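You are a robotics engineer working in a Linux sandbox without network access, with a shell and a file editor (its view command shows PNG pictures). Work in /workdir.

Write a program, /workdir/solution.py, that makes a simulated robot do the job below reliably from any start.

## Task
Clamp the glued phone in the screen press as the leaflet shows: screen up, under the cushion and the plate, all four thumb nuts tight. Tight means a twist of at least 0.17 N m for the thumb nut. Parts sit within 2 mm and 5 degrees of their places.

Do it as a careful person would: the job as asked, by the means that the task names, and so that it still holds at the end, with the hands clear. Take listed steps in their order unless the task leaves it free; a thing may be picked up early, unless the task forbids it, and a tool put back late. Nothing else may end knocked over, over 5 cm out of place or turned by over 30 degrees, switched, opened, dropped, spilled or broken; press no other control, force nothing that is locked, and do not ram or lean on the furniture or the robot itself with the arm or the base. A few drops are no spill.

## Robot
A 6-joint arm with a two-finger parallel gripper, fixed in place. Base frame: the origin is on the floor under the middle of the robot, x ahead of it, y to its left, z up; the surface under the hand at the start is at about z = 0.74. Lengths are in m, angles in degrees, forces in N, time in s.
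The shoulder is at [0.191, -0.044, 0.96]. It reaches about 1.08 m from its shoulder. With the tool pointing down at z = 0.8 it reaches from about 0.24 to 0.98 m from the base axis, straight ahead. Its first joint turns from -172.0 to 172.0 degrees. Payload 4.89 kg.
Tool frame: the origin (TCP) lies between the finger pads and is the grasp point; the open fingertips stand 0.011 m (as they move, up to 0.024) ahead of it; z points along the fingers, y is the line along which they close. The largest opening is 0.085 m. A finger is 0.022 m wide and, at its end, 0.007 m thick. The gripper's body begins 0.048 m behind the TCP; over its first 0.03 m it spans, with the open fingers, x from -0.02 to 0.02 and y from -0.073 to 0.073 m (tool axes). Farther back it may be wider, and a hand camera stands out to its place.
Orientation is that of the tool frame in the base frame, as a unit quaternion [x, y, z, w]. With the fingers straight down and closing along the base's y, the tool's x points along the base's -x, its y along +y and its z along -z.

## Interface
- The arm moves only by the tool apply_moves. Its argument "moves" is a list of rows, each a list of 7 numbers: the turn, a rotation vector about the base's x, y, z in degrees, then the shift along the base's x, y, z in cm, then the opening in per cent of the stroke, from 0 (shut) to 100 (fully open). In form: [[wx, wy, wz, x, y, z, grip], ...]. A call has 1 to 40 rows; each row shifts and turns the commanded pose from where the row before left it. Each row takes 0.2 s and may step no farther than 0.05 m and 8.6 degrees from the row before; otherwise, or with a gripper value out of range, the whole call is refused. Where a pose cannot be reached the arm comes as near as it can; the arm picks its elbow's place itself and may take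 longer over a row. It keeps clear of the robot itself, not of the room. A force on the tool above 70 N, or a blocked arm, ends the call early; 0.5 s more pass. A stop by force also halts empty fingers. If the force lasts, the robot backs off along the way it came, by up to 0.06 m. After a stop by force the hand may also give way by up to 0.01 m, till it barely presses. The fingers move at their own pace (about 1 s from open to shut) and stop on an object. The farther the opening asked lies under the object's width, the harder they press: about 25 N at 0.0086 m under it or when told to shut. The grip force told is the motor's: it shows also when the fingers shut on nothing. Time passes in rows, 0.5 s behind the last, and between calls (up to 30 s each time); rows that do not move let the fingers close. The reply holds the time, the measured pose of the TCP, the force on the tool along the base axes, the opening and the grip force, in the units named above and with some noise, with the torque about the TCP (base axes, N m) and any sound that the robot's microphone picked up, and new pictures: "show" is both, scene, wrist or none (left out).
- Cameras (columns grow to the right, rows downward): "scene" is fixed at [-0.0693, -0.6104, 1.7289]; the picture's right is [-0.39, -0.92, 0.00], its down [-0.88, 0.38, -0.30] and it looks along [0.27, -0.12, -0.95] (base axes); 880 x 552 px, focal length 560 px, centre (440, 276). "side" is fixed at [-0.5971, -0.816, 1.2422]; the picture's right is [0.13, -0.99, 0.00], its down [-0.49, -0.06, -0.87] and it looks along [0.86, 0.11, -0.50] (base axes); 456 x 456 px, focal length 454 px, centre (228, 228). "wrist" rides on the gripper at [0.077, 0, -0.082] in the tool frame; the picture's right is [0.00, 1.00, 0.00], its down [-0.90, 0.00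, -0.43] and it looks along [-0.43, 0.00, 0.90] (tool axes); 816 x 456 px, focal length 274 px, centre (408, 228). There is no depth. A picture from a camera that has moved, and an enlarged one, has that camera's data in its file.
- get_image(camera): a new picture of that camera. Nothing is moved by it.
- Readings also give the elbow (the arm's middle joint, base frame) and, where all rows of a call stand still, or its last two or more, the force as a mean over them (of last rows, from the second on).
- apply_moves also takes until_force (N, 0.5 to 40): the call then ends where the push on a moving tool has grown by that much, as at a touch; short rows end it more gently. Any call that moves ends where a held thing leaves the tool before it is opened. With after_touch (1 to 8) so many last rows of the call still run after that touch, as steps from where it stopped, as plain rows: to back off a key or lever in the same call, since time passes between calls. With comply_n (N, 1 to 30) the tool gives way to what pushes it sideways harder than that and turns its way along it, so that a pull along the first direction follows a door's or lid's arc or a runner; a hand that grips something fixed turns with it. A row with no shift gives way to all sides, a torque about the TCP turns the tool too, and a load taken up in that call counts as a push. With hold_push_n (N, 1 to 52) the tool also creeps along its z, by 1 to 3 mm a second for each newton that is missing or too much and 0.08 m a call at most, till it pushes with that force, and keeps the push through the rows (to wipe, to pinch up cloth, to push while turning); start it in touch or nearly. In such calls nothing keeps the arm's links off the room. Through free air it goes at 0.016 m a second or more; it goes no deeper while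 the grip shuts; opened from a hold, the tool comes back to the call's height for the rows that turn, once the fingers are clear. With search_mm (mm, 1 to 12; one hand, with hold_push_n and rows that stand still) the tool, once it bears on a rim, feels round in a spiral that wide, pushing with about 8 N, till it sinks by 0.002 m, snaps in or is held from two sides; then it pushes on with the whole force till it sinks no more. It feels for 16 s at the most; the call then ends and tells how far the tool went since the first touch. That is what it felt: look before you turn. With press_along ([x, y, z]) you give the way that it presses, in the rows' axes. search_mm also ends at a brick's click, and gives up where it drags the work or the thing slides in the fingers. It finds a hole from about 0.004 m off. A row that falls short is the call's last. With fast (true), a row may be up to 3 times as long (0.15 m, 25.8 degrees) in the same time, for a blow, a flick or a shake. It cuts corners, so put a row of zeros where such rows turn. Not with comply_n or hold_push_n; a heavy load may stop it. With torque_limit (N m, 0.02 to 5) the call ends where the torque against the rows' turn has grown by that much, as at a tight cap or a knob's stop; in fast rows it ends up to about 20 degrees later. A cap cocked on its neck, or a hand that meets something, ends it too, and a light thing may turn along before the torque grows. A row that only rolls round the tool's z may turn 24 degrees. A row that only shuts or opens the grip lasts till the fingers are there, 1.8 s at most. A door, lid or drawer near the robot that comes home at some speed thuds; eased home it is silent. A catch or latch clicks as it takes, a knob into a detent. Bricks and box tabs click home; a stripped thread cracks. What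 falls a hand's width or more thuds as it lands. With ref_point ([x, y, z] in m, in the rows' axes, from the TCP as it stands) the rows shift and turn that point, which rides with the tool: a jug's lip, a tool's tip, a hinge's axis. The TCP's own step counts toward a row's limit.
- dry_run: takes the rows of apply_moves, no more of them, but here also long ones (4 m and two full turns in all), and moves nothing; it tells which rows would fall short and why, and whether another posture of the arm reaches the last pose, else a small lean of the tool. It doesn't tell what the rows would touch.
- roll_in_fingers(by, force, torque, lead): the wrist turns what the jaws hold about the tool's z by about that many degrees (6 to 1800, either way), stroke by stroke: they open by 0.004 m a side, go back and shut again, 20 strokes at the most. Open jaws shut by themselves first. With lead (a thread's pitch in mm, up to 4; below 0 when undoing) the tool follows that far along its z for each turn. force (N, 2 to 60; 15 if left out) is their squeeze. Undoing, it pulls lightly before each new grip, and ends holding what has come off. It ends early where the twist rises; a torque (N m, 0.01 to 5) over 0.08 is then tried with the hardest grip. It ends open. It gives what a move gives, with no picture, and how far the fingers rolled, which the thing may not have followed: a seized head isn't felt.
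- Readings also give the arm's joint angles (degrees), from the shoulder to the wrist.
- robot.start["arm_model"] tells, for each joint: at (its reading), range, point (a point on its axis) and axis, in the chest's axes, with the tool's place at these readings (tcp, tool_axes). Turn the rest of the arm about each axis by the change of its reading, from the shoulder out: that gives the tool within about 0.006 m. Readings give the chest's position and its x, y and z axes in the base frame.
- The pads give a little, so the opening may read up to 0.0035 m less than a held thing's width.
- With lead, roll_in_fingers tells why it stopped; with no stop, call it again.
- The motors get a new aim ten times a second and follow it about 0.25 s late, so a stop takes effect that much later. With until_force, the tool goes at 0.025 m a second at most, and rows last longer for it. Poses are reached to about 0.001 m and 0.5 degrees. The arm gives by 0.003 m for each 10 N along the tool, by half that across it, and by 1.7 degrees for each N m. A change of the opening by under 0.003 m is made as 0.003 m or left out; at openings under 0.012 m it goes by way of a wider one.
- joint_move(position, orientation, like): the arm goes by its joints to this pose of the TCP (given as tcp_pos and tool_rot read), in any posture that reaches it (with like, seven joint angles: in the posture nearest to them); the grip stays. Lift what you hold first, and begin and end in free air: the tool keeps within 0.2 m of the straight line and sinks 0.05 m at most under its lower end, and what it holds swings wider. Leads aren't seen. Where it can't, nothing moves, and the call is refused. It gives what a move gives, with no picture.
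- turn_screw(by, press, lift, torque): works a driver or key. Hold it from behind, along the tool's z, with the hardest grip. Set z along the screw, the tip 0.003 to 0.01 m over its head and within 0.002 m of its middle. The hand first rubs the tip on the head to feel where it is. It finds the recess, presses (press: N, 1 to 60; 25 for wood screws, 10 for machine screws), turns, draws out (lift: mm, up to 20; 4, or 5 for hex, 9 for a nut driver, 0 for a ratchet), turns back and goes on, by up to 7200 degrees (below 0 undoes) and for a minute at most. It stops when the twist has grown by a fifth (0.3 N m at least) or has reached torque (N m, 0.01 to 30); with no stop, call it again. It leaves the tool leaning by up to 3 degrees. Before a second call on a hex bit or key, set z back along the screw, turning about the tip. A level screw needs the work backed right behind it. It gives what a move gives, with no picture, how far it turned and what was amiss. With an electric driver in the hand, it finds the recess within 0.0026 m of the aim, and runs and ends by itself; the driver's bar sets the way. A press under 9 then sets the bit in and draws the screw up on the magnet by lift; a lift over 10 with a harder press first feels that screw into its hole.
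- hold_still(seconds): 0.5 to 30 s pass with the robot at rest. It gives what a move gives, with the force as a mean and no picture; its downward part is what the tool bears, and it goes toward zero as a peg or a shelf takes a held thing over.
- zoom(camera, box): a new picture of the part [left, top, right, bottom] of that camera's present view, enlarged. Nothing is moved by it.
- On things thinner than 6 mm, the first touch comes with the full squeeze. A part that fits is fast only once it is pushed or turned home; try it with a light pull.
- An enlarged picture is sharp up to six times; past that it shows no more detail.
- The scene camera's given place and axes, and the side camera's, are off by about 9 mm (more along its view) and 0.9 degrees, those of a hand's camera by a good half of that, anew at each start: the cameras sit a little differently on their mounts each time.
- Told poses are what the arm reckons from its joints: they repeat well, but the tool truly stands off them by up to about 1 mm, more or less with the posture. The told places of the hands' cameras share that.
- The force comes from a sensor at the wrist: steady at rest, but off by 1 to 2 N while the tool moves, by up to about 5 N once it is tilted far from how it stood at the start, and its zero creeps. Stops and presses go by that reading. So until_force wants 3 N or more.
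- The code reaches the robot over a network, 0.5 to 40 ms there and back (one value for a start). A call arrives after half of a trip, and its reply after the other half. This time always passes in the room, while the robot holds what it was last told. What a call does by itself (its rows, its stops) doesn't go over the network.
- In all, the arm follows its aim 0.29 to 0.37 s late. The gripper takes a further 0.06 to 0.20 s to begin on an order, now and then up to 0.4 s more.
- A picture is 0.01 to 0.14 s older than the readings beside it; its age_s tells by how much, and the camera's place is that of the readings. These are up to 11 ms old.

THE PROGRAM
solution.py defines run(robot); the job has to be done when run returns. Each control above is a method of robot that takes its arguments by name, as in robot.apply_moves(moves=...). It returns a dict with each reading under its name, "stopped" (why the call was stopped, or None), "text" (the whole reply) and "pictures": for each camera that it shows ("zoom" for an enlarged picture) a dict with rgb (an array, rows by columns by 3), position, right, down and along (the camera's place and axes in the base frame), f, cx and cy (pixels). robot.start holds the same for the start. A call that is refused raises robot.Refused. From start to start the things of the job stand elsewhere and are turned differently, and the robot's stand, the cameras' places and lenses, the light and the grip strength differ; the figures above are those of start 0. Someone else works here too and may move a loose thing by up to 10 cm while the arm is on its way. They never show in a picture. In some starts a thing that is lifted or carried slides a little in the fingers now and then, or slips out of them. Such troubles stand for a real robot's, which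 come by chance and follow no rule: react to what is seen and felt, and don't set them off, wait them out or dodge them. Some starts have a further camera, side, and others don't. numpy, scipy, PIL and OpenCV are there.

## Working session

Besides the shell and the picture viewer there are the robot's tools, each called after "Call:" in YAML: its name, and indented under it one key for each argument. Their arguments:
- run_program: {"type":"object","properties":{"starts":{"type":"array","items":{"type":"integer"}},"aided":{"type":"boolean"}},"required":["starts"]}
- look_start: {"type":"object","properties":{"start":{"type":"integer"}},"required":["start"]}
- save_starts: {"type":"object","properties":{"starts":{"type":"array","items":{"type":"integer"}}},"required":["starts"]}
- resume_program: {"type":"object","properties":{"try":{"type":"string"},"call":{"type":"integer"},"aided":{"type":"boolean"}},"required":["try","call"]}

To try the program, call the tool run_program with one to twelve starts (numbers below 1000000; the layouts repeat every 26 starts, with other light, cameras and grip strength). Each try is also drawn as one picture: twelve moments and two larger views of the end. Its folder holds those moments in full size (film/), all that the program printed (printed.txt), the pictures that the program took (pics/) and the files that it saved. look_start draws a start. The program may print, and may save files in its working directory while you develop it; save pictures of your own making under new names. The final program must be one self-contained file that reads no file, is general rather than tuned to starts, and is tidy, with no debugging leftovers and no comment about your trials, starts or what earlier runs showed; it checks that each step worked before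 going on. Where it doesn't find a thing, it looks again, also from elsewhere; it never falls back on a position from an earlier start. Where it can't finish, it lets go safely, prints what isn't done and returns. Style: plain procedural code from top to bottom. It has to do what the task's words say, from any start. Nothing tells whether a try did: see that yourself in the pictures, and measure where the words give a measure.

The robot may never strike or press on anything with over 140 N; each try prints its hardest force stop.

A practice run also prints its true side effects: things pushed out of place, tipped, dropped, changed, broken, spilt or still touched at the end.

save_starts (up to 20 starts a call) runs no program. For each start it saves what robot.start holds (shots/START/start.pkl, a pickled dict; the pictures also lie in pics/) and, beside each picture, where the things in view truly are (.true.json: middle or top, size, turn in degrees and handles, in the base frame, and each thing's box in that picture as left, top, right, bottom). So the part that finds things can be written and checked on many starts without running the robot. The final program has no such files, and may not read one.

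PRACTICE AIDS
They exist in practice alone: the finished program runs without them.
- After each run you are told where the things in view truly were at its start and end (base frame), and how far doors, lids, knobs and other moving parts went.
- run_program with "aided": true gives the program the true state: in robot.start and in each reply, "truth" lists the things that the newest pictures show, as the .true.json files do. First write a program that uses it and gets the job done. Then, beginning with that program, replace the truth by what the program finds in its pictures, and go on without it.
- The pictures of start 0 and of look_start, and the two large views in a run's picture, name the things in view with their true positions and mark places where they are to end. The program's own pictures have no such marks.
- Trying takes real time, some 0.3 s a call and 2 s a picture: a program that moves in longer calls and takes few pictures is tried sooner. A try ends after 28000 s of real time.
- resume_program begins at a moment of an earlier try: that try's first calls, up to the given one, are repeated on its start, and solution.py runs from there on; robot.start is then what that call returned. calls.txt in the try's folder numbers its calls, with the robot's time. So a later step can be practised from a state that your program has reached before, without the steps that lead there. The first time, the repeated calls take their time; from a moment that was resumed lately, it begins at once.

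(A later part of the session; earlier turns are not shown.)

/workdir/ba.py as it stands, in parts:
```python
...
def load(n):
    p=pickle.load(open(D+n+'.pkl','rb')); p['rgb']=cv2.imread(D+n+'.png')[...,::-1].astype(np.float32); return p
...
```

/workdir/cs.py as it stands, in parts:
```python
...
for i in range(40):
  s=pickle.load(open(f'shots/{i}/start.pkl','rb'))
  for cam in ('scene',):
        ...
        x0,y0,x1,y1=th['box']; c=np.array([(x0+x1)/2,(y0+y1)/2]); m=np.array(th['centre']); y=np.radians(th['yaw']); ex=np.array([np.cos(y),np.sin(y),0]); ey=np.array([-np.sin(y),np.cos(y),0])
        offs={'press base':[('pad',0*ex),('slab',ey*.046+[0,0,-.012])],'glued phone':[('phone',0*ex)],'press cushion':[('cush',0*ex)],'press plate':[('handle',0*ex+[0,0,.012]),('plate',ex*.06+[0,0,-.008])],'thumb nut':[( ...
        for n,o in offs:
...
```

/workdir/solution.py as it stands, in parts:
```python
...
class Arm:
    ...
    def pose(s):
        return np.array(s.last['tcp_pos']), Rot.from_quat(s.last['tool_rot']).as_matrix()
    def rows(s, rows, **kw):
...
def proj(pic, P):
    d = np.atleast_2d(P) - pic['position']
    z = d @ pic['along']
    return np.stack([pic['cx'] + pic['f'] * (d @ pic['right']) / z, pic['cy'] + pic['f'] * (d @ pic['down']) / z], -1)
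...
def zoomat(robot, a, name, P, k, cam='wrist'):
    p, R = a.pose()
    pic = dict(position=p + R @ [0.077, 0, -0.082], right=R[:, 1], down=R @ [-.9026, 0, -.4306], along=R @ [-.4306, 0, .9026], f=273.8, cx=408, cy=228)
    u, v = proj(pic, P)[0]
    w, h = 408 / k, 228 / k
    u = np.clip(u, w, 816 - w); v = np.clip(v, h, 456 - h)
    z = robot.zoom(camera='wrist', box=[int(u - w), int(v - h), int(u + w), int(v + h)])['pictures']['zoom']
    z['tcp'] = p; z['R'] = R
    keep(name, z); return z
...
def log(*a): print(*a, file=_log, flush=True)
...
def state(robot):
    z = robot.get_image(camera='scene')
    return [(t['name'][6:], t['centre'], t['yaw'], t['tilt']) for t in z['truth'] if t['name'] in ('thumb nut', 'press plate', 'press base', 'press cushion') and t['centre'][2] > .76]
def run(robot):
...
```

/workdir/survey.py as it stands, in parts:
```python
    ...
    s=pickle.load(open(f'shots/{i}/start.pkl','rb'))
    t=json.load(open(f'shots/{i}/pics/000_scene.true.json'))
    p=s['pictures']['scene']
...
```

```bash
cd /workdir
mkdir -p src; cat > src/p1.py <<'E'
"""Clamp the glued phone in the screen press.

Phone, cushion and plate go into the press in the leaflet's order. The four
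thumb nuts are then run down their studs and tightened crosswise.

Lengths are in metres and angles in degrees. A pose is a pair (position, axes);
a part's position is the middle of its underside, its x axis its long side.
"""
import cv2
import numpy as np
from scipy.ndimage import gaussian_filter1d, map_coordinates
from scipy.spatial.transform import Rotation

# ------------------------------------------------------------------ the parts

UP = np.array([0.0, 0.0, 1.0])
STUDS = [(0.0724, 0.0442), (-0.0724, -0.0442), (0.0724, -0.0442), (-0.0724, 0.0442)]
STUD_TOP = 0.053
PITCH = 0.001
# Half length, half width and height.
SIZE = {"base": (0.09, 0.056, 0.053), "phone": (0.068, 0.0295, 0.010),
        "cushion": (0.068, 0.0295, 0.009), "plate": (0.086, 0.056, 0.032),
        "nut": (0.0125, 0.0125, 0.015)}
# Height of each part's underside over the bench, once it is in the press.
SEAT = {"phone": 0.0168, "cushion": 0.0268, "plate": 0.0358, "nut": 0.0438}
NUT_ON_TIP = 0.0495
# Width between the pads, and the fingertips' height over the part's underside.
GRIP_WIDTH = {"phone": 0.059, "cushion": 0.058, "plate": 0.018, "nut": 0.025}
GRIP_HEIGHT = {"phone": 0.0012, "cushion": 0.0012, "plate": 0.011, "nut": 0.0035}
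# The leaflets stand on boards that lean backwards.
BOARD_LENGTH, BOARD_LEAN = 0.306, 30.0

SNUG, TIGHT = 0.07, 0.25    # N m; the job asks for 0.17 at least

# ------------------------------------------------------------------ the robot

STROKE = 0.0853
UPPER_ARM, FOREARM, WRIST_SIDE, WRIST_LINK, HAND = 0.425, 0.392, 0.134, 0.1, 0.242
ROLL_LIMIT = 160.0          # working range of the last joint
TRAVEL = 0.105              # the TCP's height over the bench between places

state = {}


# ------------------------------------------------------------------- geometry

def direction(angle):
    return np.array([np.cos(np.radians(angle)), np.sin(np.radians(angle)), 0.0])


def bearing(vector):
    return np.degrees(np.arctan2(vector[1], vector[0]))


def wrap(angle):
    return (angle + 180.0) % 360.0 - 180.0


def turned(vector):
    """The matrix of a rotation vector in degrees."""
    return Rotation.from_rotvec(vector, degrees=True).as_matrix()


def rotation_between(start, end):
    return Rotation.from_matrix(end @ start.T).as_rotvec(degrees=True)


def tipping(start, end):
    """The smallest rotation vector that takes one unit vector to another."""
    axis = np.cross(start, end)
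    size = np.linalg.norm(axis)
    return axis / max(size, 1e-9) * np.degrees(np.arctan2(size, start @ end))


def tilt_of(pose):
    return np.linalg.norm(tipping(UP, pose[1][:, 2]))


def compose(outer, inner):
    return outer[0] + outer[1] @ inner[0], outer[1] @ inner[1]


def invert(pose):
    return -pose[1].T @ pose[0], pose[1].T


def shifted(pose, shift):
    return pose[0] + shift, pose[1]


def nudged(pose, change):
    """The pose moved in its own axes by three lengths and three angles (radians)."""
    return compose(pose, (change[:3], Rotation.from_rotvec(change[3:6]).as_matrix()))


def at_height(point, height):
    return np.array([point[0], point[1], state["bench"] + height])


def lying(point, yaw, height=0.0):
    return at_height(point, height), turned(UP * yaw)


def apart(a, b):
    """Distance seen from above."""
    return np.hypot(a[0] - b[0], a[1] - b[1])


def tool_axes(heading, lean=0.0):
    """Fingers down, the camera's side towards heading; lean tips the fingers that way."""
    x = direction(heading)
    return np.stack([x, np.cross(-UP, x), -UP], 1) @ turned([0.0, lean, 0.0])


def finger_length(opening):
    """How far the fingertips stand ahead of the TCP."""
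    return np.interp(opening, [0.025, 0.0384, 0.0584, 0.0724, STROKE],
                     [0.0241, 0.0228, 0.0197, 0.0158, 0.0109])


def stud_place(index, height=0.0):
    return compose(state["base"], (np.array([*STUDS[index], height]), np.eye(3)))[0]


# -------------------------------------------------------- reach and clearance

def arm_for(pose):
    """First joint, last joint, stretch (shoulder to wrist) and balls that cover the arm."""
    position, axes = pose
    hub = state["hub"]
    wrist = position - HAND * axes[:, 2]
    swing = bearing(wrist - hub) - np.degrees(np.arcsin(min(1.0, WRIST_SIDE / apart(wrist, hub))))
    side = direction(swing + 90)
    link = np.cross(axes[:, 2], side)
    link /= np.linalg.norm(link)
    roll = np.degrees(np.arctan2(link @ axes[:, 1], -link @ axes[:, 0]))
    forearm_end = wrist - WRIST_LINK * link - WRIST_SIDE * side
    span = forearm_end - hub
    stretch = np.linalg.norm(span)
    along = min(UPPER_ARM, (stretch ** 2 + UPPER_ARM ** 2 - FOREARM ** 2) / (2 * stretch))
    elbow = hub + (along * span + np.sqrt(UPPER_ARM ** 2 - along ** 2) * np.cross(span, side)) / stretch
    balls = [(wrist, 0.062), (wrist - WRIST_LINK * link, 0.062), (forearm_end, 0.062), (elbow, 0.07)]
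    balls += [(forearm_end + share * (elbow - forearm_end), 0.05) for share in (0.15, 0.3, 0.45, 0.6, 0.8)]
    for x, y, z, radius in ((0, 0, -0.16, 0.048), (0, 0, -0.09, 0.055), (0.077, 0, -0.082, 0.022),
                            (0, 0.055, -0.045, 0.022), (0, -0.055, -0.045, 0.022), (0, 0, 0, 0.02)):
        balls.append((position + axes @ [x, y, z], radius))
    return swing, roll, stretch, balls


def board_distance(points):
    """Distance of points from the nearest leaflet board; what is under a board counts as in it."""
    nearest = np.full(len(points), 1.0)
    for foot, along, length, facing in state["boards"]:
        slope = UP * np.cos(np.radians(BOARD_LEAN)) - facing * np.sin(np.radians(BOARD_LEAN))
        normal = facing * np.cos(np.radians(BOARD_LEAN)) + UP * np.sin(np.radians(BOARD_LEAN))
        u, v, w = ((points - foot) @ axis for axis in (along, slope, normal))
        outside = [u - np.clip(u, 0, length), v - np.clip(v, 0, BOARD_LENGTH), np.maximum(w, 0)]
        nearest = np.minimum(nearest, np.linalg.norm(outside, axis=0))
    return nearest


def clearance(pose):
    centres, radii = zip(*arm_for(pose)[3])
    return np.min(board_distance(np.array(centres)) - radii)


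def workable(pose, stretch_limit=0.808):
    _, roll, stretch, _ = arm_for(pose)
    return abs(roll) < 171 and 0.2 < stretch < stretch_limit and clearance(pose) > 0.012


def effort(pose):
    """A cost for choosing among poses: little roll from here, much room from the boards."""
    roll = abs(arm_for(pose)[1] - arm_for(tool_pose())[1])
    return roll / 360 + 40 * max(0.0, 0.04 - clearance(pose))


E
cat > src/p2.py <<'E'
# ------------------------------------------------------------------- pictures

def picture_from(data):
    axes = np.stack([data["right"], data["down"], data["along"]], 1).astype(float)
    return {"rgb": data["rgb"].astype(np.float32), "f": data["f"],
            "centre": np.array([data["cx"], data["cy"]]),
            "pose": (np.array(data["position"], float), Rotation.from_matrix(axes).as_matrix())}


def scene_picture():
    picture = picture_from(state["robot"].get_image(camera="scene")["pictures"]["scene"])
    picture["pose"] = shifted(picture["pose"], state["scene_error"])
    picture["arm"] = arm_for(tool_pose())[3]
    return picture


def wrist_picture(points=None):
    """A picture from the hand, enlarged so that it just holds the points if any are given."""
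    lens = dict(state["lens"], pose=nudged(compose(tool_pose(), state["mount"]), state["mount_error"]))
    size = lens["centre"] * 2
    if points is None:
        data = state["robot"].get_image(camera="wrist")["pictures"]["wrist"]
    else:
        pixels = np.clip(project(lens, np.array(points))[0], 0, size)
        half = size * np.clip(np.max((np.ptp(pixels, axis=0) + 24) / size), 1 / 5, 1) / 2
        middle = np.clip((pixels.min(0) + pixels.max(0)) / 2, half, size - half)
        box = [int(round(value)) for value in (*(middle - half), *(middle + half))]
        data = state["robot"].zoom(camera="wrist", box=box)["pictures"]["zoom"]
    picture = picture_from(data)
    picture["tool"] = compose(picture["pose"], invert(state["mount"]))
    picture["opening"] = state["reading"]["gripper_width"]
    picture["pose"] = nudged(picture["pose"], state["mount_error"])
    return picture


def corners(kind, pose):
    x, y, z = SIZE[kind]
    return [pose[0] + pose[1] @ [i * x, j * y, k * z] for i in (-1, 1) for j in (-1, 1) for k in (0, 1)]


def project(picture, points):
    """Pixel places and depths of points."""
    local = (points - picture["pose"][0]) @ picture["pose"][1]
    depth = np.maximum(local[..., 2], 1e-3)
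    return picture["centre"] + picture["f"] * local[..., :2] / depth[..., None], depth


def in_view(picture, points):
    """Which points lie in the picture and are not hidden by the robot or by what it holds."""
    pixels, _ = project(picture, points)
    seen = np.all((pixels > 3) & (pixels < np.array(picture["rgb"].shape[1::-1]) - 3), -1)
    eye = picture["pose"][0]
    rays = points - eye
    for centre, radius in picture.get("arm", []):
        seen &= np.linalg.norm(np.cross(rays, centre - eye), axis=-1) > \
            (radius + 0.025) * np.linalg.norm(rays, axis=-1)
    if "tool" in picture:
        position, axes = picture["tool"]
        start, way = (eye - position) @ axes, rays @ axes
        gap, tip = picture["opening"] / 2, finger_length(picture["opening"])
        for x in (0.011, 0.0, -0.011):
            share = (x - start[0]) / np.minimum(way[..., 0], -1e-6)
            y, z = np.abs(start[1] + share * way[..., 1]), start[2] + share * way[..., 2]
            outer = gap + np.interp(z, [-0.04, -0.015, 0.008, tip], [0.075, 0.035, 0.016, 0.010])
            finger = (z < tip + 0.002) & (y > gap - 0.0005) & (y < outer)
            seen &= (share > 1) | ~(finger | (z < -0.036))
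    if "held" in picture:
        kind, (position, axes) = picture["held"]
        start, way = (eye - position) @ axes, rays @ axes
        for z in (0.0, 0.01):
            spot = start[:2] + way[..., :2] * ((z - start[2]) / way[..., 2:])
            seen &= np.any(np.abs(spot) > np.array(SIZE[kind][:2]) + 0.002, -1)
    return seen


# ----------------------------------------------------- finding parts by colour

def ramp(value, zero, one):
    return np.clip((value - zero) / (one - zero), 0, 1).astype(np.float32)


def colour_layers(picture):
    """How well each pixel fits each material. Colours are taken relative to the green bench."""
    if "layers" not in picture:
        level = np.log(cv2.GaussianBlur(picture["rgb"], (0, 0), 1.0) + 12)
        red, blue, light = level[..., 0] - level[..., 1], level[..., 2] - level[..., 1], level[..., 1]
        bench = (red + blue < -0.2) & (red < -0.05) & (blue < -0.06) & (blue > -0.4) & (light > np.log(50))
        if not bench.any():
            bench[:] = True
        red, blue, light = (part - np.median(part[bench]) for part in (red, blue, light))

        def near(r, b, full, none):
            return ramp(np.hypot(red - r, blue - b), none, full)

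        grey = ramp(red + blue, 0.14, 0.22) * near(0.17, 0.21, 0.25, 0.35)
        white = near(0.2, 0.16, 0.09, 0.13) * ramp(light, -0.25, -0.1)
        picture["layers"] = {
            "bench": near(0.0, -0.005, 0.06, 0.10) * ramp(light, -1.3, -1.0),
            "glass": np.maximum(near(0.03, 0.125, 0.06, 0.10) * ramp(light, -0.7, -0.5), 0.8 * white),
            "white": white,
            "dark": grey * ramp(light, -0.15, -0.35),
            "blue": near(-0.54, 0.52, 0.3, 0.45),
            "orange": near(0.68, -0.72, 0.22, 0.32),
            "brass": near(0.37, -0.62, 0.22, 0.32),
            "tinted": ramp(red - blue, 0.04, 0.10) * ramp(red, 0.12, 0.2)}
    return picture["layers"]


def top_view(picture, middle, half, cell, height):
    """Grid points on a level plane, which of them are seen, and a function that maps a layer on them."""
    steps = np.arange(-half, half + cell / 2, cell)
    x, y = np.meshgrid(middle[0] + steps, middle[1] + steps)
    points = np.stack([x, y, np.full_like(x, state["bench"] + height)], -1)
    pixels = np.clip(project(picture, points)[0] - 0.5, -9, 9999).astype(np.float32)
    eye = picture["pose"][0]
    seen = in_view(picture, points) & (np.hypot(x - eye[0], y - eye[1]) < 1.5 * (eye[2] - points[..., 2]))
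    return points, seen, lambda layer: cv2.remap(layer, pixels, None, cv2.INTER_LINEAR) * seen


def pattern_for(kind, layers):
    """A part's look from above: the height to view it at, and bands (layer, inner, outer half size)."""
    def around(own):
        return np.maximum(layers["bench"], 0.62 * (1 - np.maximum(own, layers["white"])))

    if kind == "nut":
        return 0.011, [(layers["brass"], (0.003, 0.003), (0.0115, 0.0115)),
                       (around(np.maximum(layers["brass"], layers["orange"])), (0.017, 0.017), (0.026, 0.026))]
    if kind == "plate":
        return 0.02, [(layers["dark"], (0, 0), (0.028, 0.009)),
                      (np.maximum(layers["glass"], 0.6 * (1 - layers["dark"])), (0.033, 0.014), (0.07, 0.042))]
    if kind == "base":
        core = layers[("blue", "dark", "orange", "tinted")[min(len(state["done"]), 3)]]
        return 0.02, [(np.minimum(1.2 * core, 1), (0, 0), (0.066, 0.028)),
                      (1 - layers["bench"], (0.074, 0.036), (0.088, 0.054)),
                      (around(layers["dark"]), (0.096, 0.062), (0.11, 0.076))]
    own = layers["dark" if kind == "phone" else "orange"]
    return 0.007, [(own, (0, 0), (0.067, 0.0285)), (around(own), (0.071, 0.033), (0.082, 0.044))]


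def sightings(picture, kind, middle, half):
    """Places near middle where the picture shows such a part, as (score, pose), the best first."""
    cell = 0.002 if half < 0.3 else 0.003
    height, bands = pattern_for(kind, colour_layers(picture))
    points, seen, mapped = top_view(picture, middle, half + SIZE[kind][0], cell, height)
    views = [mapped(layer) for layer, _, _ in bands]
    reach = int(np.hypot(*bands[-1][2]) / cell) + 1
    x, y = np.meshgrid(*[np.arange(-reach, reach + 1) * cell] * 2)
    best, best_yaw = np.zeros(seen.shape, np.float32), np.zeros(seen.shape)
    for yaw in [0] if kind == "nut" else range(0, 180, 5):
        c, s, _ = direction(yaw)
        u, v = (np.hypot(x, y),) * 2 if kind == "nut" else (np.abs(c * x + s * y), np.abs(c * y - s * x))
        score = 1.0
        for view, (_, inner, outer) in zip(views, bands):
            band = (u < outer[0]) & (v < outer[1]) & ((u >= inner[0]) | (v >= inner[1]))
            kernel = (band / band.sum()).astype(np.float32)
            mean, share = (cv2.filter2D(image, -1, kernel, borderType=cv2.BORDER_CONSTANT)
                           for image in (view, seen.astype(np.float32)))
            score = score * mean / np.maximum(share, 0.75)
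        best_yaw[score > best] = yaw
        best = np.maximum(best, score)
    found = []
    while best.max() > 0.42 and len(found) < 12:
        peak = np.unravel_index(best.argmax(), best.shape)
        if on_open_bench(points[peak]):
            found.append((best[peak], lying(points[peak], best_yaw[peak])))
        best[apart(points.transpose(2, 0, 1), points[peak]) < 1.5 * SIZE[kind][0]] = 0
    return found


def on_open_bench(point):
    """Within the bench's outline and not where a leaflet's drawings appear."""
    for foot, along, length, facing in state["boards"]:
        behind, offset = (foot - point) @ facing, (point - foot) @ along
        if behind > 0.005 and -0.3 * behind < offset < length + 0.3 * behind:
            return False
    return cv2.pointPolygonTest(state["outline"], (float(point[0]), float(point[1])), False) > 0


def scene_middle(picture):
    eye, axes = picture["pose"]
    return eye + axes[:, 2] * (state["bench"] - eye[2]) / axes[2, 2]


def survey_bench(picture):
    """Notes the bench's outline and the foot lines of the leaflet boards."""
    cell, middle, layers = 0.004, scene_middle(picture), colour_layers(picture)
    points, _, mapped = top_view(picture, middle, 0.8, cell, 0.0)
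    bench = cv2.morphologyEx((mapped(layers["bench"]) > 0.5).astype(np.uint8), cv2.MORPH_OPEN, np.ones((5, 5)))
    _, labels, stats, _ = cv2.connectedComponentsWithStats(bench)
    bench = (stats[labels, cv2.CC_STAT_AREA] * cell ** 2 > 0.02) & (bench > 0)
    if not bench.any():
        raise RuntimeError("the scene camera doesn't show the bench")
    state["outline"] = cv2.convexHull(points[bench][:, :2].astype(np.float32))
    white = cv2.morphologyEx((mapped(layers["white"]) > 0.5).astype(np.uint8), cv2.MORPH_CLOSE, np.ones((5, 5)))
    border = (white > cv2.erode(white, np.ones((3, 3)))) & (cv2.dilate(bench.astype(np.uint8), np.ones((9, 9))) > 0)
    left, state["boards"] = points[border], []
    while len(left) > 25:
        # The longest unbroken straight run among the border points that are left.
        run = []
        for angle in range(180):
            along, across = left @ direction(angle), left @ direction(angle + 90)
            counts, levels = np.histogram(across, np.arange(across.min(), across.max() + 3 * cell, cell))
            line = np.flatnonzero(np.abs(across - levels[np.argmax(counts[1:] + counts[:-1]) + 1]) < 1.3 * cell)
            line = line[np.argsort(along[line])]
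            piece = max(np.split(line, np.flatnonzero(np.diff(along[line]) > 0.06) + 1), key=len)
            if len(piece) > len(run):
                run, run_angle = piece, angle
        if len(run) < 22:
            break
        foot, along, facing = left[run[0]], direction(run_angle), direction(run_angle + 90)
        length = (left[run[-1]] - foot) @ along
        facing *= np.sign((middle - foot) @ facing)
        foot = foot + facing * np.mean((left[run] - foot) @ facing)
        u, v = np.meshgrid(np.linspace(0.1, 0.9, 20) * length, np.linspace(0.01, 0.16, 16))
        face = (foot + u[..., None] * along - v[..., None] * facing - points[0, 0]) / cell
        paper = map_coordinates(white, [face[..., 1], face[..., 0]], order=0)
        if paper[:8].mean() > 0.4 and paper[8:].mean() > 0.2:
            state["boards"].append((foot - 0.01 * along, along, length + 0.02, facing))
        left = np.delete(left, run, 0)


def note_clutter(picture):
    """Updates the map of what covers the bench."""
    _, seen, mapped = top_view(picture, state["middle"], 0.7, 0.005, 0.0)
    state["clutter"][seen] = mapped(1 - colour_layers(picture)["bench"])[seen]


def clutter_at(points):
    cells = (np.asarray(points)[..., :2] - state["middle"][:2] + 0.7) / 0.005
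    return ramp(map_coordinates(state["clutter"], [cells[..., 1], cells[..., 0]], order=1, cval=1.0), 0.4, 0.8)


# ------------------------------------------------------ fitting parts by edges

DARK, BLUE, ORANGE, BRASS = (0, -1, 0), (-0.7, 0, 0.7), (0.7, -0.35, -0.35), (0.7, 0, -0.7)
GLASS, STEEL, NOT_BLUE = (0, -0.5, 1.3), (1, 0, -0.3), (0.3, -0.3, -0.7)


def rim(half_x, half_y, radius, low, top, colour, middle=(0, 0), keep=None, gap=0.003):
    """Samples round a rounded block, one a row: x, y, outward normal, low and top height, and
    the colour weights that fall on leaving the block. A low of nan leaves out the near side."""
    rows = []
    for quarter in range(4):
        out, along = direction(90 * quarter)[:2], direction(90 * quarter + 90)[:2]
        depth, length = (half_x, half_y) if quarter % 2 == 0 else (half_y, half_x)
        for offset in np.arange(-(length - radius) + gap / 2, length - radius, gap):
            rows.append([*(depth * out + offset * along), *out])
        count = int(np.pi / 2 * radius / gap)
        for angle in (np.arange(count) + 0.5) * 90 / max(count, 1):
            normal = direction(90 * quarter + angle)[:2]
            rows.append([*((depth - radius) * out + (length - radius) * along + radius * normal), *normal])
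    return np.array([[x + middle[0], y + middle[1], nx, ny, low, top, *colour]
                     for x, y, nx, ny in rows if keep is None or keep(x, y)])


def stud_rim(middle=(0, 0), gap=0.002):
    return rim(0.003, 0.003, 0.003, np.nan, STUD_TOP - 0.002, STEEL, middle, gap=gap)


SLAB = rim(0.09, 0.056, 0.006, 0.0, 0.012, DARK)
HANDLE = rim(0.028, 0.009, 0.004, 0.008, 0.032, DARK, gap=0.002)
EDGES = {
    "base": np.vstack([SLAB, rim(0.0742, 0.0351, 0.002, 0.012, 0.0165, BLUE,
                                 keep=lambda x, y: abs(x) < 0.04 or abs(y) < 0.007)]),
    "phone": rim(0.0678, 0.0293, 0.006, 0.001, 0.0095, DARK),
    "cushion": rim(0.0678, 0.0293, 0.006, 0.0005, 0.0088, ORANGE),
    "plate": HANDLE,
    "nut": np.vstack([rim(0.0032, 0.0032, 0.0032, 0.015, 0.015, DARK, gap=0.0008),
                      rim(0.012, 0.012, 0.012, np.nan, 0.0147, BRASS, gap=0.0015)])}
PLATE_WHOLE = np.vstack([HANDLE, rim(0.086, 0.056, 0.001, np.nan, 0.008, GLASS, gap=0.004)])
PHONE_IN_NEST = rim(0.0678, 0.0293, 0.006, 0.001, 0.0095, NOT_BLUE)
CUSHION_UNDER_PLATE = rim(0.0678, 0.0293, 0.006, np.nan, SEAT["plate"], ORANGE)

# How far a fit may stray along and about the part's axes (metres and radians).
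ON_BENCH = np.array([0.02, 0.02, 1e-5, 1e-5, 1e-5, 0.2])
ANYWHERE = np.array([0.02, 0.02, 0.02, 0.15, 0.15, 0.2])
IN_HAND = np.array([0.006, 0.001, 0.002, 0.01, 0.1, 0.02])


def mark_edges(picture, edges, pose, reach):
    """Looks across each visible edge sample, up to reach, for the step in colour.
    Gives the samples (part's axes), the pixels found, the way across and which were found."""
    eye = compose(invert(pose), picture["pose"])[0]
    near_side = np.sum((eye[:2] - edges[:, :2]) * edges[:, 2:4], 1) > 0
    samples = np.column_stack([edges[:, :2], np.where(near_side, edges[:, 4], edges[:, 5])])
    use = np.isfinite(samples[:, 2])
    use[use] = in_view(picture, pose[0] + samples[use] @ pose[1].T)
    edges, samples = edges[use], samples[use]
    if len(samples) < 6:
        return samples, samples[:, :2], samples[:, :2], np.zeros(len(samples), bool)
    points = pose[0] + samples @ pose[1].T
    pixels, depth = project(picture, points)
    along = project(picture, points + 1e-4 * (edges[:, [3, 2]] * [-1, 1]) @ pose[1][:, :2].T)[0] - pixels
    along /= np.linalg.norm(along, axis=1, keepdims=True)
    across = along[:, ::-1] * [-1, 1]
    span = np.maximum(reach * picture["f"] / depth, 1.5)
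    steps = np.arange(-np.ceil(span.max()) - 4, np.ceil(span.max()) + 4.1, 0.5)
    grid = pixels[:, None, None] + steps[None, :, None, None] * across[:, None, None] + \
        np.arange(-2, 3)[None, None, :, None] * along[:, None, None]
    colours = cv2.remap(picture["rgb"], (grid.reshape(len(grid), -1, 2) - 0.5).astype(np.float32), None,
                        cv2.INTER_LINEAR, borderMode=cv2.BORDER_REPLICATE)
    profile = np.einsum("nswc,nc->ns", colours.reshape(len(grid), len(steps), 5, 3), edges[:, 6:]) / 5
    fall = -2 * gaussian_filter1d(profile, 2.0, axis=1, order=1)
    peaks = (fall >= np.roll(fall, 1, 1)) & (fall > np.roll(fall, -1, 1)) & (np.abs(steps) <= span[:, None])
    rating = np.where(peaks & (fall > 1.8), np.sqrt(np.abs(fall)) * (1 - 0.5 * (steps / span[:, None]) ** 2), 0)
    rows, best = np.arange(len(rating)), np.clip(rating.argmax(1), 1, len(steps) - 2)
    before, top, after = (fall[rows, best + k] for k in (-1, 0, 1))
    offset = steps[best] + 0.25 * np.clip((after - before) / np.maximum(2 * top - before - after, 1e-6), -1, 1)
    return samples, pixels + offset[:, None] * across, across, rating.max(1) > 0


def edge_misfit(picture, pose, marks):
    """How far, in metres, each edge that was found lies from where the pose puts it."""
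    samples, pixels, across, found = marks
    expected, depth = project(picture, pose[0] + samples[found] @ pose[1].T)
    return np.sum((expected - pixels[found]) * across[found], 1) * depth / picture["f"]


def solve(misfit, values, slack, scale, trust=30):
    """Robust least squares. The values keep near zero within slack; the misfits count as trust readings."""
    for _ in range(5):
        errors = misfit(values)
        slopes = np.stack([(misfit(values + 1e-6 * unit) - errors) / 1e-6 for unit in np.eye(len(values))], 1)
        weights = trust / max(len(errors), 1) / 0.0003 ** 2 / (1 + (errors / scale) ** 2) ** 2
        values = values - np.linalg.solve(slopes.T * weights @ slopes + np.diag(slack ** -2),
                                          slopes.T * weights @ errors + values / slack ** 2)
    return values


def fit(picture, edges, guess, slack, reach):
    """Fits the edges to the picture from a guess that is right to within reach.
    Gives the pose and the share of the visible edge samples that agree with it."""
    change = np.zeros(6)
    while True:
        marks = mark_edges(picture, edges, nudged(guess, change), reach)
        if marks[3].sum() < 6:
            return guess, 0.0
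        change = solve(lambda values: edge_misfit(picture, nudged(guess, values), marks), change, slack, reach / 2)
        if reach < 0.001:
            break
        reach *= 0.6
    pose = nudged(guess, change)
    grain = np.linalg.norm(pose[0] - picture["pose"][0]) / picture["f"]
    return pose, np.sum(np.abs(edge_misfit(picture, pose, marks)) < 0.0003 + 0.4 * grain) / len(marks[3])


E
cat > t1.py <<'E'
import pickle,json,sys,time
exec(open('src/p1.py').read()+open('src/p2.py').read())
names={'press base':'base','glued phone':'phone','press cushion':'cushion','press plate':'plate','thumb nut':'nut'}
L=[]
for i in map(int,sys.argv[1:]):
    s=pickle.load(open(f'shots/{i}/start.pkl','rb'))
    state.update(bench=.74,hub=np.array([.06,0,.96]),done=[],boards=[])
    pic=picture_from(s['pictures']['scene']); tp=(np.array(s['tcp_pos']),Rotation.from_quat(s['tool_rot']).as_matrix())
    pic['arm']=arm_for(tp)[3]
    t0=time.time(); survey_bench(pic); t1=time.time()
    T=[(names[t['name']],t['centre'],t['yaw']) for t in json.load(open(f'shots/{i}/pics/000_scene.true.json'))['things'] if t['name'] in names]
    im=s['pictures']['scene']['rgb'][...,::-1].copy(); out=[]
    for k in SIZE:
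        F=sightings(pic,k,scene_middle(pic),.5); o=k[:3]+':'
        for sc,p in F:
            m=[t for t in T if t[0]==k and apart(t[1],p[0])<.04]
            o+=f' {sc:.2f}'+(f'/{(bearing(p[1][:,0])-m[0][2]+90)%180-90:.0f}' if m and k!='nut' else '' if m else '!FALSE')
            u=project(pic,np.array(corners(k,p))[[0,2,6,4]])[0].astype(np.int32); cv2.polylines(im,[u],True,(0,255,255) if m else (0,0,255),1)
        n=sum(1 for t in T if t[0]==k and not any(apart(t[1],p[0])<.04 for _,p in F))
        out.append(o+(f' MISS{n}' if n else ''))
    for foot,al,l,fa in state['boards']:
        sl=(UP*.866-fa*.5)*.306
        u=project(pic,np.array([foot,foot+al*l,foot+al*l+sl,foot+sl]))[0].astype(np.int32); cv2.polylines(im,[u],True,(255,0,255),2)
    print(i,len(state['boards']),' '.join(out),f'{t1-t0:.1f}s {time.time()-t1:.1f}s')
    b=colour_layers(pic)['bench']; im[b>.5]=im[b>.5]*.6
    cv2.putText(im,str(i),(10,40),0,1.5,(0,0,255),3); L.append(cv2.resize(im,(330,207),interpolation=cv2.INTER_AREA))
while len(L)%5: L.append(L[0]*0)
cv2.imwrite('v/a.jpg',np.vstack([np.hstack(L[i:i+5]) for i in range(0,len(L),5)]))
E
python3 t1.py $(seq 0 29)
```

```text
0 2 bas: 1.00/2 pho: 0.98/-1 0.44!FALSE cus: 0.91/1 pla: 0.98/10 0.53!FALSE 0.53!FALSE 0.52!FALSE 0.50!FALSE 0.49!FALSE 0.43!FALSE nut: 0.97 0.97 0.96 0.96 0.6s 9.3s
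1 1 bas: 1.00/0 pho: 0.96/-3 0.44!FALSE cus: 0.93/-1 pla: 0.98/7 0.54!FALSE 0.53!FALSE 0.52!FALSE 0.50!FALSE 0.49!FALSE 0.47!FALSE 0.44!FALSE nut: 0.98 0.97 0.96 0.96 0.5s 9.0s
2 3 bas: 1.00/1 pho: 0.97/-2 cus: 0.89/1 pla: 0.98/4 0.52!FALSE 0.50!FALSE 0.50!FALSE 0.48!FALSE 0.47!FALSE nut: 0.97 0.95 0.94 0.94 0.5s 9.3s
3 5 bas: 1.00/0 pho: 0.93/-2 cus: 0.90/2 pla: 0.99/5 0.53!FALSE 0.51!FALSE 0.50!FALSE 0.49!FALSE 0.43!FALSE nut: 0.99 0.97 0.97 0.93 0.51!FALSE 0.45!FALSE 0.5s 8.2s
4 4 bas: 0.99/2 pho: 0.98/0 cus: 0.93/0 pla: 0.98/-1 0.51!FALSE 0.51!FALSE 0.51!FALSE 0.50!FALSE 0.50!FALSE 0.43!FALSE nut: 0.98 0.97 0.96 0.95 0.46!FALSE 0.43!FALSE 0.4s 7.7s
5 3 bas: 0.80/-1 pho: 0.94/2 cus: 0.86/0 pla: 0.53!FALSE 0.52!FALSE 0.49!FALSE 0.49!FALSE 0.46!FALSE 0.43/-15 nut: 0.93 0.93 0.93 MISS1 0.4s 9.1s
6 3 bas: 1.00/-3 pho: 0.97/0 cus: 0.91/-1 pla: 0.98/-1 0.54!FALSE 0.52!FALSE 0.51!FALSE 0.49!FALSE nut: 0.97 0.97 0.95 0.95 0.52!FALSE 0.4s 7.0s
7 4 bas: 1.00/1 pho: 0.87/-3 cus: 0.91/-2 pla: 0.99/-1 0.53!FALSE 0.48!FALSE 0.48!FALSE nut: 0.98 0.97 0.96 0.96 0.58!FALSE 0.45!FALSE 0.4s 6.7s
8 2 bas: 1.00/-2 pho: 0.96/-1 cus: 0.94/-1 pla: 0.99/3 0.54!FALSE 0.51!FALSE 0.50!FALSE 0.50!FALSE 0.50!FALSE nut: 0.99 0.96 0.96 0.95 0.44!FALSE 0.4s 7.6s
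9 5 bas: 1.00/0 pho: 0.95/3 cus: 0.87/2 pla: 0.98/2 0.53!FALSE 0.52!FALSE 0.50!FALSE 0.50!FALSE 0.48!FALSE 0.43!FALSE nut: 0.94 0.92 0.92 0.91 0.4s 8.6s
10 4 bas: 0.99/-1 pho: 0.89/-2 cus: 0.87/-3 pla: 0.99/1 0.53!FALSE 0.51!FALSE 0.48!FALSE 0.48!FALSE 0.42!FALSE nut: 0.93 0.92 0.92 0.91 0.54!FALSE 0.43!FALSE 0.5s 8.1s
11 3 bas: 0.99/0 pho: 0.95/-1 cus: 0.93/1 pla: 0.96/3 0.53!FALSE 0.51!FALSE 0.49!FALSE 0.48!FALSE nut: 0.98 0.98 0.97 0.96 0.52!FALSE 0.45!FALSE 0.42!FALSE 0.5s 9.1s
12 2 bas: 1.00/2 pho: 0.99/1 0.45!FALSE cus: 0.91/-2 pla: 0.97/2 0.55!FALSE 0.52!FALSE 0.51!FALSE 0.50!FALSE 0.49!FALSE 0.45!FALSE nut: 0.98 0.96 0.90 0.81 0.56!FALSE 0.49!FALSE 0.5s 8.4s
13 2 bas: 1.00/2 pho: 0.95/-2 cus: 0.93/2 pla: 0.99/2 0.53!FALSE 0.48!FALSE 0.45!FALSE nut: 1.00 0.99 0.99 0.98 0.53!FALSE 0.3s 7.4s
14 4 bas: 0.70/-7 pho: MISS1 cus: 0.88/2 pla: 0.95/0 0.52!FALSE 0.51!FALSE 0.49!FALSE nut: 0.94 0.94 0.93 0.93 0.50!FALSE 0.3s 7.6s
15 4 bas: 1.00/3 pho: 0.95/0 cus: 0.93/2 pla: 0.99/3 0.54!FALSE 0.51!FALSE 0.50!FALSE 0.44!FALSE nut: 0.99 0.97 0.96 0.95 0.50!FALSE 0.4s 9.0s
16 1 bas: 1.00/0 pho: 0.95/0 cus: 0.90/0 pla: 1.00/-1 0.70!FALSE 0.60!FALSE 0.57!FALSE 0.52!FALSE 0.52!FALSE 0.51!FALSE 0.49!FALSE nut: 0.98 0.97 0.95 0.91 0.3s 7.7s
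17 1 bas: 1.00/0 pho: 0.96/1 cus: 0.93/-1 pla: 0.98/0 0.59!FALSE 0.56!FALSE 0.54!FALSE 0.53!FALSE 0.50!FALSE 0.48!FALSE nut: 0.98 0.95 0.89 0.76 0.45!FALSE 0.43!FALSE 0.3s 6.6s
18 4 bas: 1.00/-2 pho: 0.92/1 cus: 0.91/-0 pla: 0.99/6 0.52!FALSE 0.49!FALSE 0.48!FALSE nut: 0.96 0.95 0.94 0.92 0.3s 7.8s
19 5 bas: 0.99/2 pho: 0.96/0 cus: 0.88/0 pla: 0.98/-1 0.53!FALSE 0.49!FALSE 0.47!FALSE 0.43!FALSE nut: 0.96 0.93 0.93 0.92 0.45!FALSE 0.4s 8.6s
20 4 bas: 0.99/1 pho: 0.94/2 cus: 0.86/-1 pla: 0.96/-1 0.54!FALSE 0.50!FALSE 0.50!FALSE 0.49!FALSE nut: 0.94 0.90 0.90 0.88 0.56!FALSE 0.43!FALSE 0.43!FALSE 0.3s 6.4s
21 3 bas: 0.99/-2 pho: 0.89/1 cus: 0.92/1 pla: 1.00/-2 0.53!FALSE 0.48!FALSE 0.47!FALSE nut: 0.98 0.97 0.95 0.54!FALSE 0.42!FALSE MISS1 0.3s 6.6s
22 2 bas: 1.00/1 pho: 0.97/-1 cus: 0.93/-1 pla: 0.90/5 0.55!FALSE 0.54!FALSE 0.52!FALSE 0.50!FALSE 0.49!FALSE nut: 0.99 0.99 0.96 0.94 0.51!FALSE 0.4s 7.0s
23 1 bas: 1.00/-1 pho: 0.99/1 cus: 0.93/-2 pla: 0.95/6 0.59!FALSE 0.54!FALSE 0.53!FALSE 0.50!FALSE 0.50!FALSE nut: 0.99 0.98 0.97 0.97 0.44!FALSE 0.44!FALSE 0.3s 6.2s
24 4 bas: 1.00/0 pho: 0.96/0 0.43!FALSE cus: 0.91/3 pla: 0.99/1 0.53!FALSE 0.52!FALSE 0.50!FALSE 0.48!FALSE 0.48!FALSE nut: 0.98 0.97 0.94 0.94 0.48!FALSE 0.47!FALSE 0.4s 6.5s
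25 2 bas: 1.00/0 pho: 0.99/-1 0.47!FALSE cus: 0.92/0 pla: 0.99/3 0.54!FALSE 0.53!FALSE 0.52!FALSE 0.50!FALSE 0.49!FALSE 0.49!FALSE 0.42!FALSE nut: 0.97 0.97 0.94 0.44!FALSE MISS1 0.4s 6.7s
26 2 bas: 0.99/2 pho: 0.97/-1 0.47!FALSE cus: 0.89/1 pla: 0.99/5 0.52!FALSE 0.51!FALSE 0.50!FALSE 0.50!FALSE 0.48!FALSE nut: 0.96 0.94 0.93 0.92 0.4s 6.1s
27 5 bas: 1.00/0 pho: 0.92/2 cus: 0.89/-1 pla: 0.97/-3 0.53!FALSE 0.50!FALSE 0.50!FALSE 0.49!FALSE 0.48!FALSE nut: 0.95 0.93 0.91 0.90 0.52!FALSE 0.48!FALSE 0.5s 7.3s
28 2 bas: 1.00/1 pho: 0.96/3 cus: 0.95/1 pla: 0.98/4 0.55!FALSE 0.53!FALSE 0.52!FALSE 0.50!FALSE nut: 0.99 0.97 0.96 0.48!FALSE 0.43!FALSE MISS1 0.3s 6.3s
29 2 bas: 1.00/0 pho: 0.94/-2 cus: 0.90/2 pla: 0.99/0 0.53!FALSE 0.50!FALSE 0.50!FALSE 0.49!FALSE nut: 0.98 0.96 0.94 0.92 0.3s 7.6s
```

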